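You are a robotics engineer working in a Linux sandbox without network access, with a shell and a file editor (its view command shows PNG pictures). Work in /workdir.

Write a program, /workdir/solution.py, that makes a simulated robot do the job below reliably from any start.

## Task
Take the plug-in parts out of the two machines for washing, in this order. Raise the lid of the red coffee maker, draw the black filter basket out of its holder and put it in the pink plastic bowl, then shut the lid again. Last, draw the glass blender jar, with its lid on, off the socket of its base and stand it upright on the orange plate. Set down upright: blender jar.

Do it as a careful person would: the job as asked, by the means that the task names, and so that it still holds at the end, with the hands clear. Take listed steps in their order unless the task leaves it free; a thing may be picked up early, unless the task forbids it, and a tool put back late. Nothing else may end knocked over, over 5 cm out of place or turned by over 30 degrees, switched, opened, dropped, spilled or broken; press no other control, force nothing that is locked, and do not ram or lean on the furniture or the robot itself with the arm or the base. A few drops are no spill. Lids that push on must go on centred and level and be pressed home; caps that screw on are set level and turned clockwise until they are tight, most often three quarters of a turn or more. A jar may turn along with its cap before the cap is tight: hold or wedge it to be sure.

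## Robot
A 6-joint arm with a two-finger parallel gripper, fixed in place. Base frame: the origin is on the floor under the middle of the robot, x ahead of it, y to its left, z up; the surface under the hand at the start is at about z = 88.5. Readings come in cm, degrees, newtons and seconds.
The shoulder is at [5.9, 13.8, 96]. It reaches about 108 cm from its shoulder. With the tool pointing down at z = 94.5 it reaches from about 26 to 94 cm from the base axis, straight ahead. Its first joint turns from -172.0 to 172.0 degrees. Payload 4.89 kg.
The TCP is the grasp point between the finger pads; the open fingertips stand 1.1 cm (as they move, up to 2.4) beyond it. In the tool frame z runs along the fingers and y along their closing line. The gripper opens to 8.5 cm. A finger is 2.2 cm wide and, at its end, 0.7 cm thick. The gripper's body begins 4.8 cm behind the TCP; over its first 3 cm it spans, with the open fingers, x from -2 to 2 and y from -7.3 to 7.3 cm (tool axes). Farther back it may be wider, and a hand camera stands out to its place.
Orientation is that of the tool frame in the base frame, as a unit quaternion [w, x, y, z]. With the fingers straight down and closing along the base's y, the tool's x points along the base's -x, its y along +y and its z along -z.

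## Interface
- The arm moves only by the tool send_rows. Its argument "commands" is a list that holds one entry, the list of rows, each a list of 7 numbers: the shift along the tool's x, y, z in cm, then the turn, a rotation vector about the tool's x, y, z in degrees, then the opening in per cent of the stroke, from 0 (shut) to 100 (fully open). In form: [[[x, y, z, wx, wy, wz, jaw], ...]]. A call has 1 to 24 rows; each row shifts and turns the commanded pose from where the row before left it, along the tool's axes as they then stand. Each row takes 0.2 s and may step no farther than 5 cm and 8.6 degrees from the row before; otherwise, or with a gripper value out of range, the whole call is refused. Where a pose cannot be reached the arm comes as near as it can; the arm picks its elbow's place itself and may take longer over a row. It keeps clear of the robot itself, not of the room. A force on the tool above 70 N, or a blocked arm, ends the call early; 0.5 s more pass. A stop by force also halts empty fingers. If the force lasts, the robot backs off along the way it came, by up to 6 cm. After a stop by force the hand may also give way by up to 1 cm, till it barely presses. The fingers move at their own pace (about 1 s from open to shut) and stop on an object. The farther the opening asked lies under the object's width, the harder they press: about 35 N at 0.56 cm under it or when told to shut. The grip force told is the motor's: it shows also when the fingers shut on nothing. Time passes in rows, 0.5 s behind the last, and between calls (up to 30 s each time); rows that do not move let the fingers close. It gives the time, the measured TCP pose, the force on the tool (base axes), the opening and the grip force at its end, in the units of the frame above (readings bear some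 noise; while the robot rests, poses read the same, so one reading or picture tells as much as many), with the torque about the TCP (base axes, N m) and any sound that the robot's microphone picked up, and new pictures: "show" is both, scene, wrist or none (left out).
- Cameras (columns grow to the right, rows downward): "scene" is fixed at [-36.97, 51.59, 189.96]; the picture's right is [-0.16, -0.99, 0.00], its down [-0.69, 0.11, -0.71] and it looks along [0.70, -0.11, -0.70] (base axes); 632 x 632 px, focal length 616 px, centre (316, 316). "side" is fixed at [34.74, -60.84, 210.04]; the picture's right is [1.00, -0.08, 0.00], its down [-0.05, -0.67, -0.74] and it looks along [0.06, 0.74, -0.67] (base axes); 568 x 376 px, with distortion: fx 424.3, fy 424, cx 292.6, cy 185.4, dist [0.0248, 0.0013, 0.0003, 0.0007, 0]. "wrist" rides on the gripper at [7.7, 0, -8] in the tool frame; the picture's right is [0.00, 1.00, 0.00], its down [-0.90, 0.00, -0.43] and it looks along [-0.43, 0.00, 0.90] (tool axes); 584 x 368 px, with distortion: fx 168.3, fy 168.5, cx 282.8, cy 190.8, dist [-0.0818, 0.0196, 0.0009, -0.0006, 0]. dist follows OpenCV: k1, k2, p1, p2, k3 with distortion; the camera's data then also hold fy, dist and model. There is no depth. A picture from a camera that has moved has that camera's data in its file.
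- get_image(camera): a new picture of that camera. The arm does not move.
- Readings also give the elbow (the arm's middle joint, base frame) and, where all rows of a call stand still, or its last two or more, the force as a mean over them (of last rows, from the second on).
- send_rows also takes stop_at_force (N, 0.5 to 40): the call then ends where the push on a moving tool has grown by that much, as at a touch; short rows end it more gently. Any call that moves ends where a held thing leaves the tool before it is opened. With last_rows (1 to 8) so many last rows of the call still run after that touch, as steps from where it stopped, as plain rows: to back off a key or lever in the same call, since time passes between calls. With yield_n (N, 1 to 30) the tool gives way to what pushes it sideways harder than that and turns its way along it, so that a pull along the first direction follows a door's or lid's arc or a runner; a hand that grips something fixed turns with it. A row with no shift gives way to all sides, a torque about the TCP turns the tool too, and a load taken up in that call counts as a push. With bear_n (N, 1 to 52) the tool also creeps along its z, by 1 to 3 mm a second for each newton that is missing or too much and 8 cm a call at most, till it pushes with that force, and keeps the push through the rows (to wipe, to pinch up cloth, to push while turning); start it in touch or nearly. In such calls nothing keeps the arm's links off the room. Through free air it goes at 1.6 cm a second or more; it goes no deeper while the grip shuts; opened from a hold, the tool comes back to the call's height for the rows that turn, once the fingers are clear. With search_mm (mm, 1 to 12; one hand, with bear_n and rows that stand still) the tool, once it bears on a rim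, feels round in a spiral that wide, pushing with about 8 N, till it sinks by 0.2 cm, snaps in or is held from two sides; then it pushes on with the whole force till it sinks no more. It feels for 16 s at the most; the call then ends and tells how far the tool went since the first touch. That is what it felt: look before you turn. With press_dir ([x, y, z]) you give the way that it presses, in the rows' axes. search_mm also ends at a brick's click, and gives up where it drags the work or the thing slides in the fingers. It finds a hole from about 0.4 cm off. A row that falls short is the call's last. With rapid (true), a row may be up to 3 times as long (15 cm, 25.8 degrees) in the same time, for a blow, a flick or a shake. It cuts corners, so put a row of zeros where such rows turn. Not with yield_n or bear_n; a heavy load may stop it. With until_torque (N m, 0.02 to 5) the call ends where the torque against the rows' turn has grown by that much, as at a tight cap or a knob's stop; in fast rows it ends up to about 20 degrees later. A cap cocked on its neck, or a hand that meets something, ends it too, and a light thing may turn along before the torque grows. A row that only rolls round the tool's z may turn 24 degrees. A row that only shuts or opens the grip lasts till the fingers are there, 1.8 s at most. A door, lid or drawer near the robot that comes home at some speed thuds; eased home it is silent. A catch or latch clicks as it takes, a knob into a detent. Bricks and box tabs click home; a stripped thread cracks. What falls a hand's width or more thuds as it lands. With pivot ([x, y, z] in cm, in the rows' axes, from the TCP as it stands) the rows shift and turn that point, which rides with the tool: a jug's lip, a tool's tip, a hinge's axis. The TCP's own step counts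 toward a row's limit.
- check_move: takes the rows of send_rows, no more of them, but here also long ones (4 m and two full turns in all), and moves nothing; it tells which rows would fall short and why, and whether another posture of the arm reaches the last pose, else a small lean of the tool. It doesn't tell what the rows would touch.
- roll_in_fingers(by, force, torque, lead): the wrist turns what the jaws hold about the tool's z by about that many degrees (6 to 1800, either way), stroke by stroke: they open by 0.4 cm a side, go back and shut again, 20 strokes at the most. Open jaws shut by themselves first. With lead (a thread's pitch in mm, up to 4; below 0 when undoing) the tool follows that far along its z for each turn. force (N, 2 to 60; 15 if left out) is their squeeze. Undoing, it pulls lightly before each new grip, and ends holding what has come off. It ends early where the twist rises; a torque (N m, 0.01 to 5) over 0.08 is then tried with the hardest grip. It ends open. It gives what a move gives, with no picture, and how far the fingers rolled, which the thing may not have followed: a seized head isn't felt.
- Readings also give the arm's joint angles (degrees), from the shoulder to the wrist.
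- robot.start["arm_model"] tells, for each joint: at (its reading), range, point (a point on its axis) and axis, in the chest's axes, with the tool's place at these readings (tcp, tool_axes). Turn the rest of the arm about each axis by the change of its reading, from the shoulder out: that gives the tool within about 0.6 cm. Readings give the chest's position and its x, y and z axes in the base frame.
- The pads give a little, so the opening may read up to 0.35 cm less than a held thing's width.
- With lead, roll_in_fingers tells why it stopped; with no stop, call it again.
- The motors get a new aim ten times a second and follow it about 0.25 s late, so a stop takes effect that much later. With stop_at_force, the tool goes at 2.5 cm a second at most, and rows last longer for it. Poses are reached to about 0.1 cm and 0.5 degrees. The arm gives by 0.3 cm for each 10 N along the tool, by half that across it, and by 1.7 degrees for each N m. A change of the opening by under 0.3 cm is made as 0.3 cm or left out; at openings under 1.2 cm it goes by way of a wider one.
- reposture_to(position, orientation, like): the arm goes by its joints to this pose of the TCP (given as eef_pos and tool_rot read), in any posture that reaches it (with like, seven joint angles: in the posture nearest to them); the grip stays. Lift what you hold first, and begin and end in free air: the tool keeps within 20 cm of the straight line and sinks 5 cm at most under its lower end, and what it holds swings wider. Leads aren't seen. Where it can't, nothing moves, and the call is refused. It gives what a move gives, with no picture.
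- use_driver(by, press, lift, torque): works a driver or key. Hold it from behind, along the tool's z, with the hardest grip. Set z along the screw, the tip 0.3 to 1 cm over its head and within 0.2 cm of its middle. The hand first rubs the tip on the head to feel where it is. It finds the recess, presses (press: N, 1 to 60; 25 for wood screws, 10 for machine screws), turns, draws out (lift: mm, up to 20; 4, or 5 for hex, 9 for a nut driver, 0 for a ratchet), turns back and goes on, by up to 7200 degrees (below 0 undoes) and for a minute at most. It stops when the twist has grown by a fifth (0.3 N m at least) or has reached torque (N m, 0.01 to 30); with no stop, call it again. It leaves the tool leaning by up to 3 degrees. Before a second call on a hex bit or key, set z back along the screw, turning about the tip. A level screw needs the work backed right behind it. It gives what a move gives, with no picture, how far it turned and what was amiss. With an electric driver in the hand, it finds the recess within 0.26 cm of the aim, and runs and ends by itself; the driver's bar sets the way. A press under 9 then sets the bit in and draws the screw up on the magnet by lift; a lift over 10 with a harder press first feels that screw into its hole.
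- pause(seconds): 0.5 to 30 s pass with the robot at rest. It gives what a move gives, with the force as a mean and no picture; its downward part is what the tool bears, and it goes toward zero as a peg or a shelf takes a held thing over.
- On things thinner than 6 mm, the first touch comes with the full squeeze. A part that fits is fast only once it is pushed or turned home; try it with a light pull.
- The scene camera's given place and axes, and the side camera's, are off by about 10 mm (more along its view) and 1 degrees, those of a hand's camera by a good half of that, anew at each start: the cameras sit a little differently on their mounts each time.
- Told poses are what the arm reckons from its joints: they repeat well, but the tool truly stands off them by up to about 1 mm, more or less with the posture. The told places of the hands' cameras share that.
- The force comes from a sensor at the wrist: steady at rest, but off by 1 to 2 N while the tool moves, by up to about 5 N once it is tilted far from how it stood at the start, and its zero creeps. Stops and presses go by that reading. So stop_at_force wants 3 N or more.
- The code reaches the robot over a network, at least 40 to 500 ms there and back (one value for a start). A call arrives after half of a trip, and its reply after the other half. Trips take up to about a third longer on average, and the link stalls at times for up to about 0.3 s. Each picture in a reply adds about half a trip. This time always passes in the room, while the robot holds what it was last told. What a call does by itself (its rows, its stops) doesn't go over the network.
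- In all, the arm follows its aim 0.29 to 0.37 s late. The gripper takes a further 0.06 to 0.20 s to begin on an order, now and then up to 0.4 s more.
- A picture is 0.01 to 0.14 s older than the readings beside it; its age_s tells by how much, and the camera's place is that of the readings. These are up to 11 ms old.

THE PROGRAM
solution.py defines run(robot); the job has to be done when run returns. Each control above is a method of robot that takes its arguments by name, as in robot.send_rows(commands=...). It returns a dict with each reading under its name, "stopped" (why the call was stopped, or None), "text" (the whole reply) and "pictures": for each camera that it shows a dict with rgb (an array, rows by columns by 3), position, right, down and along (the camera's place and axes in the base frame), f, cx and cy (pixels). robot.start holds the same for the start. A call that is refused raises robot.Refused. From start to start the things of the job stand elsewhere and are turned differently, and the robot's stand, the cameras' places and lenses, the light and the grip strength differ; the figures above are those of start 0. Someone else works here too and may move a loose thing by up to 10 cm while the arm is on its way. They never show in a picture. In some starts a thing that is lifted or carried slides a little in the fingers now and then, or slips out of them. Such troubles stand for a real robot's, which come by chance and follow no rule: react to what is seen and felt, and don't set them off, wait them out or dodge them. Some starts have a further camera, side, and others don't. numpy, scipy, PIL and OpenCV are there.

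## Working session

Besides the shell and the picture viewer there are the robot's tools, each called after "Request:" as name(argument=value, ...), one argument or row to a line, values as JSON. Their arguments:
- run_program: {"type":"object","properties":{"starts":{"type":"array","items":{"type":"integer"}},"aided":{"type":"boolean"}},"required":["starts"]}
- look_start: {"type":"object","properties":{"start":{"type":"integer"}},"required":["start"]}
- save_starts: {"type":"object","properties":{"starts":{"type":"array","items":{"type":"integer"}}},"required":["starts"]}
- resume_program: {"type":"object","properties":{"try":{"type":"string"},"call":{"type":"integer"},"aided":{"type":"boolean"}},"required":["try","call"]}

Start 0 reads:
t: 0.0
eef_pos: [36.28, 13.69, 147.47]
tool_rot: [0.0, 0.0, 1.0, 0.001]
wrist_force: [0.0, 0.0, 0.0]
moment: [0.0, 0.0, 0.0]
width: 8.51
finger_force: 0.0
joint angles: [0.5, -0.7, 0.0, 32.9, 32.2, 89.9, 0.5]
elbow: [5.5, 0.72, 138.5]
chest position: [0.03, 0.0, 96.0]
chest axes: [[1.0, -0.0002, 0.0], [0.0002, 1.0, 0.0], [0.0, 0.0, 1.0]]
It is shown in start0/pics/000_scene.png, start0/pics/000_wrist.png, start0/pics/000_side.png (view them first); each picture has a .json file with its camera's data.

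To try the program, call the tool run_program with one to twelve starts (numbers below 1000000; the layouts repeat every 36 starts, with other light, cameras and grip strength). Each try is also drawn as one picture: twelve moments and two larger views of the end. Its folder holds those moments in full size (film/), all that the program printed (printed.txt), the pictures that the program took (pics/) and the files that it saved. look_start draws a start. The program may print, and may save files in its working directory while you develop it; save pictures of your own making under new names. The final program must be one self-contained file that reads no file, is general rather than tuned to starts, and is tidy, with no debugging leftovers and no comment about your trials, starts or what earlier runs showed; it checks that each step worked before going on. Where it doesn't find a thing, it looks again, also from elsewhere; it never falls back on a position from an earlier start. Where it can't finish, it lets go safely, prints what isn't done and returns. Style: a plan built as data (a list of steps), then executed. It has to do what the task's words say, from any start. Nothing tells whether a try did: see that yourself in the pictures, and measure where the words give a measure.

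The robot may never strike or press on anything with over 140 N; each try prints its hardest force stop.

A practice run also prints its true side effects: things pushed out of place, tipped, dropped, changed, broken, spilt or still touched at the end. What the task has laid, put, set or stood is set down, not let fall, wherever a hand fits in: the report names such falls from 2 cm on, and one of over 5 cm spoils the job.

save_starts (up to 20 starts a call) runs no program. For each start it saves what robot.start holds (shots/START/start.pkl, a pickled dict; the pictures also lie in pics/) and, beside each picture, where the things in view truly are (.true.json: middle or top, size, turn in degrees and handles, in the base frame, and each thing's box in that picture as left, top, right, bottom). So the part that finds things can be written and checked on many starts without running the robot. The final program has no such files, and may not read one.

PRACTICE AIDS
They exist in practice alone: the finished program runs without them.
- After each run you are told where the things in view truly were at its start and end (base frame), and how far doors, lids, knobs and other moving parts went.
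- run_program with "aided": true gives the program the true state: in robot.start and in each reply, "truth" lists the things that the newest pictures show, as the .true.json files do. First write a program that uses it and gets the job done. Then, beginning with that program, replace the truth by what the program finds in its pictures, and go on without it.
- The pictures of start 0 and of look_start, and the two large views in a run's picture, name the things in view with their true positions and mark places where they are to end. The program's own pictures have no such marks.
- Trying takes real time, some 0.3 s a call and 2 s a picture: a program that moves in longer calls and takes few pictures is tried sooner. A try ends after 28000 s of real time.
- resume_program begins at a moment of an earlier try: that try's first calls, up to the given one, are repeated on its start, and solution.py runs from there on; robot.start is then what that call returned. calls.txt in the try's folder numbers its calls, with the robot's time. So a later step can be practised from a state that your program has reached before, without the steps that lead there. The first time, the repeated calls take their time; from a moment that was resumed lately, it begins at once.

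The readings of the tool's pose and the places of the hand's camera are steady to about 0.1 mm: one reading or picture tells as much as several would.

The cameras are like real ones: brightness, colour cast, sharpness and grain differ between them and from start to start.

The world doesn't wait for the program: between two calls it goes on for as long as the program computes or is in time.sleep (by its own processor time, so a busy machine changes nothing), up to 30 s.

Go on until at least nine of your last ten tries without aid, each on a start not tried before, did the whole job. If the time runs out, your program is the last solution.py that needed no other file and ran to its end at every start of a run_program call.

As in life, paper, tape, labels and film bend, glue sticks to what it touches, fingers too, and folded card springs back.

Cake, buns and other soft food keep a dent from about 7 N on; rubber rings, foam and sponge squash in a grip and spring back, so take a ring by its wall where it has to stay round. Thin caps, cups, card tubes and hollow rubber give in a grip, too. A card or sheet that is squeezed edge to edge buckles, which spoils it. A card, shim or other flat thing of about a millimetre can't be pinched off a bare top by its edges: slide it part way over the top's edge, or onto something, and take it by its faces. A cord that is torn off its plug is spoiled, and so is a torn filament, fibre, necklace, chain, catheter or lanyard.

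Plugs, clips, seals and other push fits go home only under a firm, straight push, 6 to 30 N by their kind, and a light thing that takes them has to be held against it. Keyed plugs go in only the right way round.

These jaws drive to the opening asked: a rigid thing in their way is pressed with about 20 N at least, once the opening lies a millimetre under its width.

```bash
cd /workdir; ls -laR . | head -50; cat start0/pics/*.json; nproc; free -g; python3 -c "import cv2, scipy, numpy; print(cv2.__version__, scipy.__version__, numpy.__version__)"; pip list 2>/dev/null
```

```text
.:
total 16
drwxr-xr-x  4 agent agent 4096 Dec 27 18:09 .
drwxr-xr-x 22 root  root  4096 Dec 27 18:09 ..
drwxr-xr-x  2 agent agent 4096 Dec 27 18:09 pics
drwxr-xr-x  3 agent agent 4096 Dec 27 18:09 start0

./pics:
total 8
drwxr-xr-x 2 agent agent 4096 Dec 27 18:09 .
drwxr-xr-x 4 agent agent 4096 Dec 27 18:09 ..

./start0:
total 12
drwxr-xr-x 3 agent agent 4096 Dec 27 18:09 .
drwxr-xr-x 4 agent agent 4096 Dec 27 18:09 ..
drwxr-xr-x 2 agent agent 4096 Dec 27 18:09 pics

./start0/pics:
total 1584
drwxr-xr-x 2 agent agent   4096 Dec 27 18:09 .
drwxr-xr-x 3 agent agent   4096 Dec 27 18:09 ..
-rw-r--r-- 1 agent agent    197 Jan  1  1970 000_scene.json
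-rw-r--r-- 1 agent agent 813458 Jan  1  1970 000_scene.png
-rw-r--r-- 1 agent agent    274 Jan  1  1970 000_side.json
-rw-r--r-- 1 agent agent 431643 Jan  1  1970 000_side.png
-rw-r--r-- 1 agent agent    272 Jan  1  1970 000_wrist.json
-rw-r--r-- 1 agent agent 351761 Jan  1  1970 000_wrist.png
{"position": [-36.97, 51.59, 189.96], "right": [-0.158, -0.9874, 0.0], "down": [-0.6945, 0.1111, -0.7109], "along": [0.7019, -0.1123, -0.7033], "f": 615.7, "cx": 316.0, "cy": 316.0, "age_s": 0.112}{"position": [34.74, -60.84, 210.04], "right": [0.9971, -0.0757, 0.0], "down": [-0.0507, -0.6682, -0.7422], "along": [0.0562, 0.7401, -0.6701], "f": 424.3, "cx": 292.6, "cy": 185.4, "fy": 424.0, "dist": [0.0248, 0.0013, 0.0003, 0.0007, 0], "model": "radial", "age_s": 0.092}{"position": [28.69, 13.69, 155.42], "right": [-0.0009, 1.0, 0.0012], "down": [0.9023, 0.0004, 0.4311], "along": [0.4311, 0.0015, -0.9023], "f": 168.3, "cx": 282.8, "cy": 190.8, "fy": 168.5, "dist": [-0.0818, 0.0196, 0.0009, -0.0006, 0], "model": "radial", "age_s": 0.116}2
               total        used        free      shared  buff/cache   available
Mem:               3           0           3           0           0           3
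Swap:              0           0           0
4.12.0 1.16.1 2.3.5
```

View /workdir/start0/pics/000_scene.png

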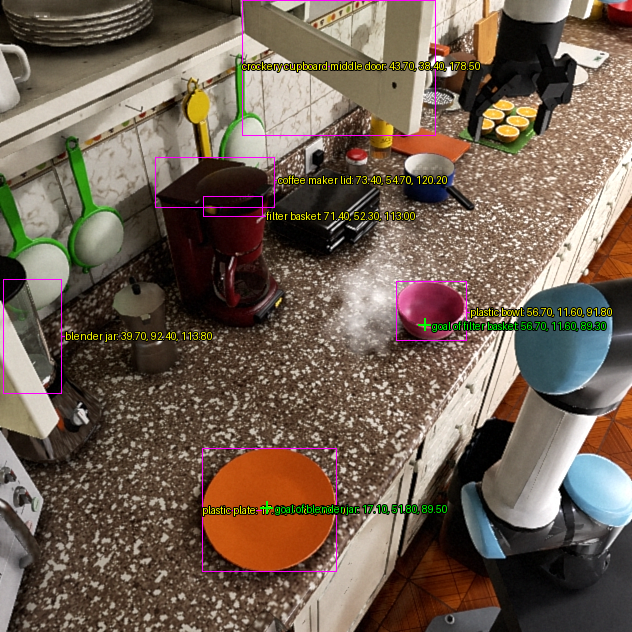

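View /workdir/start0/pics/000_wrist.png

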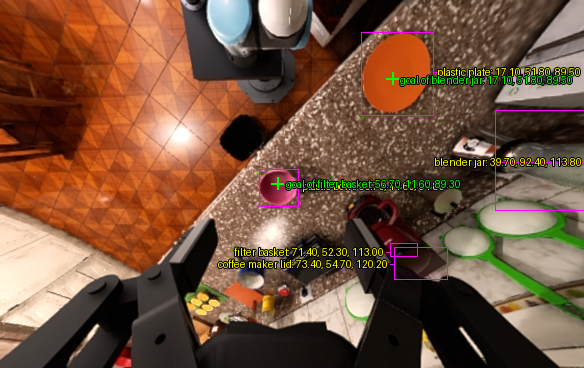

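View /workdir/start0/pics/000_side.png

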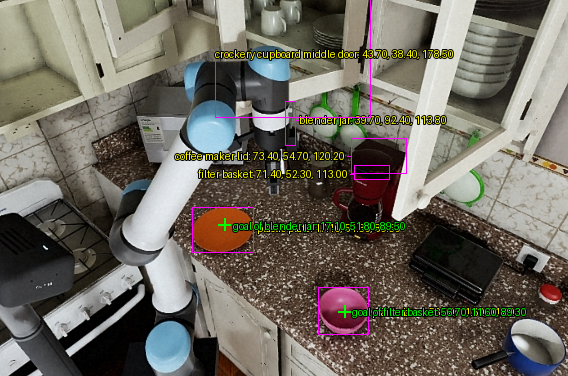

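Request:
save_starts(
  starts=[0,1,2,3,4,5,6,7,8,9,10,11,12,13,14,15,16,17,18,19],
)

```text
shots/0: start.pkl, pics/000_scene.true.json, pics/000_wrist.true.json, pics/000_side.true.json
shots/1: start.pkl, pics/000_scene.true.json, pics/000_wrist.true.json, pics/000_side.true.json
shots/2: start.pkl, pics/000_scene.true.json, pics/000_wrist.true.json, pics/000_side.true.json
shots/3: start.pkl, pics/000_scene.true.json, pics/000_wrist.true.json, pics/000_side.true.json
shots/4: start.pkl, pics/000_scene.true.json, pics/000_wrist.true.json, pics/000_side.true.json
shots/5: start.pkl, pics/000_scene.true.json, pics/000_wrist.true.json, pics/000_side.true.json
shots/6: start.pkl, pics/000_scene.true.json, pics/000_wrist.true.json, pics/000_side.true.json
shots/7: start.pkl, pics/000_scene.true.json, pics/000_wrist.true.json, pics/000_side.true.json
shots/8: start.pkl, pics/000_scene.true.json, pics/000_wrist.true.json, pics/000_side.true.json
shots/9: start.pkl, pics/000_scene.true.json, pics/000_wrist.true.json, pics/000_side.true.json
shots/10: start.pkl, pics/000_scene.true.json, pics/000_wrist.true.json, pics/000_side.true.json
shots/11: start.pkl, pics/000_scene.true.json, pics/000_wrist.true.json, pics/000_side.true.json
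shots/12: start.pkl, pics/000_scene.true.json, pics/000_wrist.true.json, pics/000_side.true.json
shots/13: start.pkl, pics/000_scene.true.json, pics/000_wrist.true.json, pics/000_side.true.json
shots/14: start.pkl, pics/000_scene.true.json, pics/000_wrist.true.json, pics/000_side.true.json
shots/15: start.pkl, pics/000_scene.true.json, pics/000_wrist.true.json, pics/000_side.true.json
shots/16: start.pkl, pics/000_scene.true.json, pics/000_wrist.true.json, pics/000_side.true.json
shots/17: start.pkl, pics/000_scene.true.json, pics/000_wrist.true.json, pics/000_side.true.json
shots/18: start.pkl, pics/000_scene.true.json, pics/000_wrist.true.json, pics/000_side.true.json
shots/19: start.pkl, pics/000_scene.true.json, pics/000_wrist.true.json, pics/000_side.true.json
```

Request:
look_start(
  start=1,
)

```text
t: 0.0
eef_pos: [38.0, 10.23, 122.96]
tool_rot: [0.0, 0.0, 1.0, 0.0]
wrist_force: [0.0, 0.0, 0.0]
moment: [0.0, 0.0, 0.0]
width: 8.51
finger_force: 0.1
joint angles: [-5.8, -22.9, 0.0, 95.0, 72.2, 90.0, -5.8]
elbow: [-10.4, 2.4, 135.2]
chest position: [0.0, 0.01, 96.0]
chest axes: [[1.0, 0.0, 0.0], [0.0, 1.0, 0.0], [0.0, 0.0, 1.0]]
pictures: runs/002_start1/pics/000_scene.png, runs/002_start1/pics/000_wrist.png, runs/002_start1/pics/000_side.png
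```

Request:
save_starts(
  starts=[20,21,22,23,24,25,26,27,28,29,30,31,32,33,34,35,36,37,38,39],
)

```text
shots/20: start.pkl, pics/000_scene.true.json, pics/000_wrist.true.json, pics/000_side.true.json
shots/21: start.pkl, pics/000_scene.true.json, pics/000_wrist.true.json, pics/000_side.true.json
shots/22: start.pkl, pics/000_scene.true.json, pics/000_wrist.true.json, pics/000_side.true.json
shots/23: start.pkl, pics/000_scene.true.json, pics/000_wrist.true.json, pics/000_side.true.json
shots/24: start.pkl, pics/000_scene.true.json, pics/000_wrist.true.json, pics/000_side.true.json
shots/25: start.pkl, pics/000_scene.true.json, pics/000_wrist.true.json, pics/000_side.true.json
shots/26: start.pkl, pics/000_scene.true.json, pics/000_wrist.true.json, pics/000_side.true.json
shots/27: start.pkl, pics/000_scene.true.json, pics/000_wrist.true.json, pics/000_side.true.json
shots/28: start.pkl, pics/000_scene.true.json, pics/000_wrist.true.json, pics/000_side.true.json
shots/29: start.pkl, pics/000_scene.true.json, pics/000_wrist.true.json, pics/000_side.true.json
shots/30: start.pkl, pics/000_scene.true.json, pics/000_wrist.true.json, pics/000_side.true.json
shots/31: start.pkl, pics/000_scene.true.json, pics/000_wrist.true.json, pics/000_side.true.json
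shots/32: start.pkl, pics/000_scene.true.json, pics/000_wrist.true.json, pics/000_side.true.json
shots/33: start.pkl, pics/000_scene.true.json, pics/000_wrist.true.json, pics/000_side.true.json
shots/34: start.pkl, pics/000_scene.true.json, pics/000_wrist.true.json, pics/000_side.true.json
shots/35: start.pkl, pics/000_scene.true.json, pics/000_wrist.true.json, pics/000_side.true.json
shots/36: start.pkl, pics/000_scene.true.json, pics/000_wrist.true.json, pics/000_side.true.json
shots/37: start.pkl, pics/000_scene.true.json, pics/000_wrist.true.json, pics/000_side.true.json
shots/38: start.pkl, pics/000_scene.true.json, pics/000_wrist.true.json, pics/000_side.true.json
shots/39: start.pkl, pics/000_scene.true.json, pics/000_wrist.true.json, pics/000_side.true.json
```

```bash
cd /workdir; ls shots/0 shots/0/pics; cat shots/0/pics/*.true.json; python3 -c "
import pickle
d=pickle.load(open('shots/0/start.pkl','rb'))
for k,v in d.items():
    if k!='pictures': print(k, ':', v)
for k,v in d['pictures'].items():
    print(k,{a:(b.shape if a=='rgb' else b) for a,b in v.items()})
"
```

```text
shots/0:
pics
start.pkl

shots/0/pics:
000_scene.json
000_scene.png
000_scene.true.json
000_side.json
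000_side.png
000_side.true.json
000_wrist.json
000_wrist.png
000_wrist.true.json
{"time_s": 0.0, "things": [{"name": "coffee maker lid", "centre": [73.4, 54.7, 120.2], "handles": [[66.1, 45.8, 121.9]], "moves": "turns", "axis": [-0.78, 0.63, 0.0], "pivot": [79.3, 62.0, 118.8], "now": 8.8, "shut_open": [0.0, 82.0], "box": [155, 157, 274, 207]}, {"name": "filter basket", "centre": [71.4, 52.3, 113.0], "size": [12.2, 11.6, 9.6], "yaw": -39.0, "tilt": 0, "foot_top_z": [108.2, 117.8], "handles": [[71.4, 52.3, 117.4]], "box": [203, 196, 262, 216]}, {"name": "plastic bowl", "centre": [56.7, 11.6, 91.8], "size": [14.8, 14.1, 6.6], "yaw": -127.0, "tilt": 0, "foot_top_z": [88.5, 95.1], "box": [396, 281, 466, 340]}, {"name": "blender jar", "centre": [39.7, 92.4, 113.8], "size": [16.1, 11.8, 23.5], "yaw": 153.0, "tilt": 0, "foot_top_z": [102.0, 125.5], "handles": [[33.3, 95.7, 117.5]], "box": [3, 279, 61, 393]}, {"name": "plastic plate", "centre": [17.1, 51.8, 89.5], "size": [23.0, 23.0, 2.0], "yaw": -154.0, "tilt": 0, "foot_top_z": [88.5, 90.5], "box": [202, 448, 336, 571]}, {"name": "crockery cupboard middle door", "centre": [43.7, 38.4, 178.5], "handles": [[30.3, 28.8, 158.3]], "moves": "turns", "axis": [0.0, 0.0, 1.0], "pivot": [61.6, 45.7, 153.3], "now": 70.0, "shut_open": [0.0, 100.0], "box": [242, 0, 435, 135]}]}{"time_s": 0.0, "things": [{"name": "coffee maker lid", "centre": [73.4, 54.7, 120.2], "handles": [[66.1, 45.8, 121.9]], "moves": "turns", "axis": [-0.78, 0.63, 0.0], "pivot": [79.3, 62.0, 118.8], "now": 8.8, "shut_open": [0.0, 82.0], "box": [351, 138, 406, 173]}, {"name": "filter basket", "centre": [71.4, 52.3, 113.0], "size": [12.2, 11.6, 9.6], "yaw": -39.0, "tilt": 0, "foot_top_z": [108.2, 117.8], "handles": [[71.4, 52.3, 117.4]], "box": [354, 165, 389, 179]}, {"name":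 "plastic bowl", "centre": [56.7, 11.6, 91.8], "size": [14.8, 14.1, 6.6], "yaw": -127.0, "tilt": 0, "foot_top_z": [88.5, 95.1], "box": [318, 287, 368, 334]}, {"name": "blender jar", "centre": [39.7, 92.4, 113.8], "size": [16.1, 11.8, 23.5], "yaw": 153.0, "tilt": 0, "foot_top_z": [102.0, 125.5], "handles": [[33.3, 95.7, 117.5]], "box": [285, 101, 295, 145]}, {"name": "plastic plate", "centre": [17.1, 51.8, 89.5], "size": [23.0, 23.0, 2.0], "yaw": -154.0, "tilt": 0, "foot_top_z": [88.5, 90.5], "box": [192, 207, 253, 252]}, {"name": "crockery cupboard middle door", "centre": [43.7, 38.4, 178.5], "handles": [[30.3, 28.8, 158.3]], "moves": "turns", "axis": [0.0, 0.0, 1.0], "pivot": [61.6, 45.7, 153.3], "now": 70.0, "shut_open": [0.0, 100.0], "box": [215, -8, 370, 117]}]}{"time_s": 0.0, "things": [{"name": "coffee maker lid", "centre": [73.4, 54.7, 120.2], "handles": [[66.1, 45.8, 121.9]], "moves": "turns", "axis": [-0.78, 0.63, 0.0], "pivot": [79.3, 62.0, 118.8], "now": 8.8, "shut_open": [0.0, 82.0], "box": [394, 247, 447, 279]}, {"name": "filter basket", "centre": [71.4, 52.3, 113.0], "size": [12.2, 11.6, 9.6], "yaw": -39.0, "tilt": 0, "foot_top_z": [108.2, 117.8], "handles": [[71.4, 52.3, 117.4]], "box": [390, 243, 417, 256]}, {"name": "plastic bowl", "centre": [56.7, 11.6, 91.8], "size": [14.8, 14.1, 6.6], "yaw": -127.0, "tilt": 0, "foot_top_z": [88.5, 95.1], "box": [259, 169, 298, 206]}, {"name": "blender jar", "centre": [39.7, 92.4, 113.8], "size": [16.1, 11.8, 23.5], "yaw": 153.0, "tilt": 0, "foot_top_z": [102.0, 125.5], "handles": [[33.3, 95.7, 117.5]], "box": [495, 110, 798, 210]}, {"name": "plastic plate", "centre": [17.1, 51.8, 89.5], "size": [23.0, 23.0, 2.0], "yaw": -154.0, "tilt": 0, "foot_top_z": [88.5, 90.5], "box": [361, 32, 433, 115]}, {"name": "crockery cupboard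 middle door", "centre": [43.7, 38.4, 178.5], "handles": [[30.3, 28.8, 158.3]], "moves": "turns", "axis": [0.0, 0.0, 1.0], "pivot": [61.6, 45.7, 153.3], "now": 70.0, "shut_open": [0.0, 100.0]}]}stopped : None
text : t: 0.0
eef_pos: [36.28, 13.69, 147.47]
tool_rot: [0.0, 0.0, 1.0, 0.001]
wrist_force: [0.0, 0.0, 0.0]
moment: [0.0, 0.0, 0.0]
width: 8.51
finger_force: 0.0
joint angles: [0.5, -0.7, 0.0, 32.9, 32.2, 89.9, 0.5]
elbow: [5.5, 0.72, 138.5]
chest position: [0.03, 0.0, 96.0]
chest axes: [[1.0, -0.0002, 0.0], [0.0002, 1.0, 0.0], [0.0, 0.0, 1.0]]
t : 0.0
eef_pos : [36.28, 13.69, 147.47]
tool_rot : [0.0, 0.0, 1.0, 0.001]
wrist_force : [0.0, 0.0, 0.0]
moment : [0.0, 0.0, 0.0]
width : 8.51
finger_force : 0.0
joint angles : [0.5, -0.7, 0.0, 32.9, 32.2, 89.9, 0.5]
elbow : [5.5, 0.72, 138.5]
chest position : [0.03, 0.0, 96.0]
chest axes : [[1.0, -0.0002, 0.0], [0.0002, 1.0, 0.0], [0.0, 0.0, 1.0]]
arm_model : {'at': [0.46, -0.68, 0.0, 32.88, 32.22, 89.92, 0.46], 'range': [[-170.0, 170.0], [-95.0, 112.0], [0.0, 0.0], [2.0, 164.0], [-66.0, 273.0], [-170.0, 170.0], [-175.0, 175.0]], 'point': [[6.0, 0.0, 0.0], [5.89, 13.8, 0.0], [5.89, 13.8, 0.0], [5.49, 0.7, 42.5], [26.38, 0.86, 75.67], [26.27, 13.56, 75.67], [36.28, 13.66, 65.67]], 'axis': [[0.0, 0.0, 1.0], [-0.008, 1.0, 0.0], [0.0, 0.0, 0.0], [-0.008, 1.0, 0.0], [0.008, -1.0, 0.0], [-1.0, -0.008, -0.0005], [0.0005, 0.0013, -1.0]], 'slides': [False, False, False, False, False, False, False], 'tcp': [36.29, 13.67, 51.47], 'tool_axes': [[-1.0, 0.0, -0.0005], [0.0, 1.0, 0.0013], [0.0005, 0.0013, -1.0]]}
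scene {'position': array([-36.97,  51.59, 189.96]), 'right': array([-0.158 , -0.9874,  0.    ]), 'down': array([-0.6945,  0.1111, -0.7109]), 'along': array([ 0.7019, -0.1123, -0.7033]), 'f': 615.7, 'cx': 316.0, 'cy': 316.0, 'age_s': 0.112, 'rgb': (632, 632, 3)}
wrist {'position': array([ 28.69,  13.69, 155.42]), 'right': array([-9.0e-04,  1.0e+00,  1.2e-03]), 'down': array([9.023e-01, 4.000e-04, 4.311e-01]), 'along': array([ 0.4311,  0.0015, -0.9023]), 'f': 168.3, 'cx': 282.8, 'cy': 190.8, 'fy': 168.5, 'dist': array([-0.0818,  0.0196,  0.0009, -0.0006,  0.    ]), 'model': 'radial', 'age_s': 0.116, 'rgb': (368, 584, 3)}
side {'position': array([ 34.74, -60.84, 210.04]), 'right': array([ 0.9971, -0.0757,  0.    ]), 'down': array([-0.0507, -0.6682, -0.7422]), 'along': array([ 0.0562,  0.7401, -0.6701]), 'f': 424.3, 'cx': 292.6, 'cy': 185.4, 'fy': 424.0, 'dist': array([0.0248, 0.0013, 0.0003, 0.0007, 0.    ]), 'model': 'radial', 'age_s': 0.092, 'rgb': (376, 568, 3)}
```

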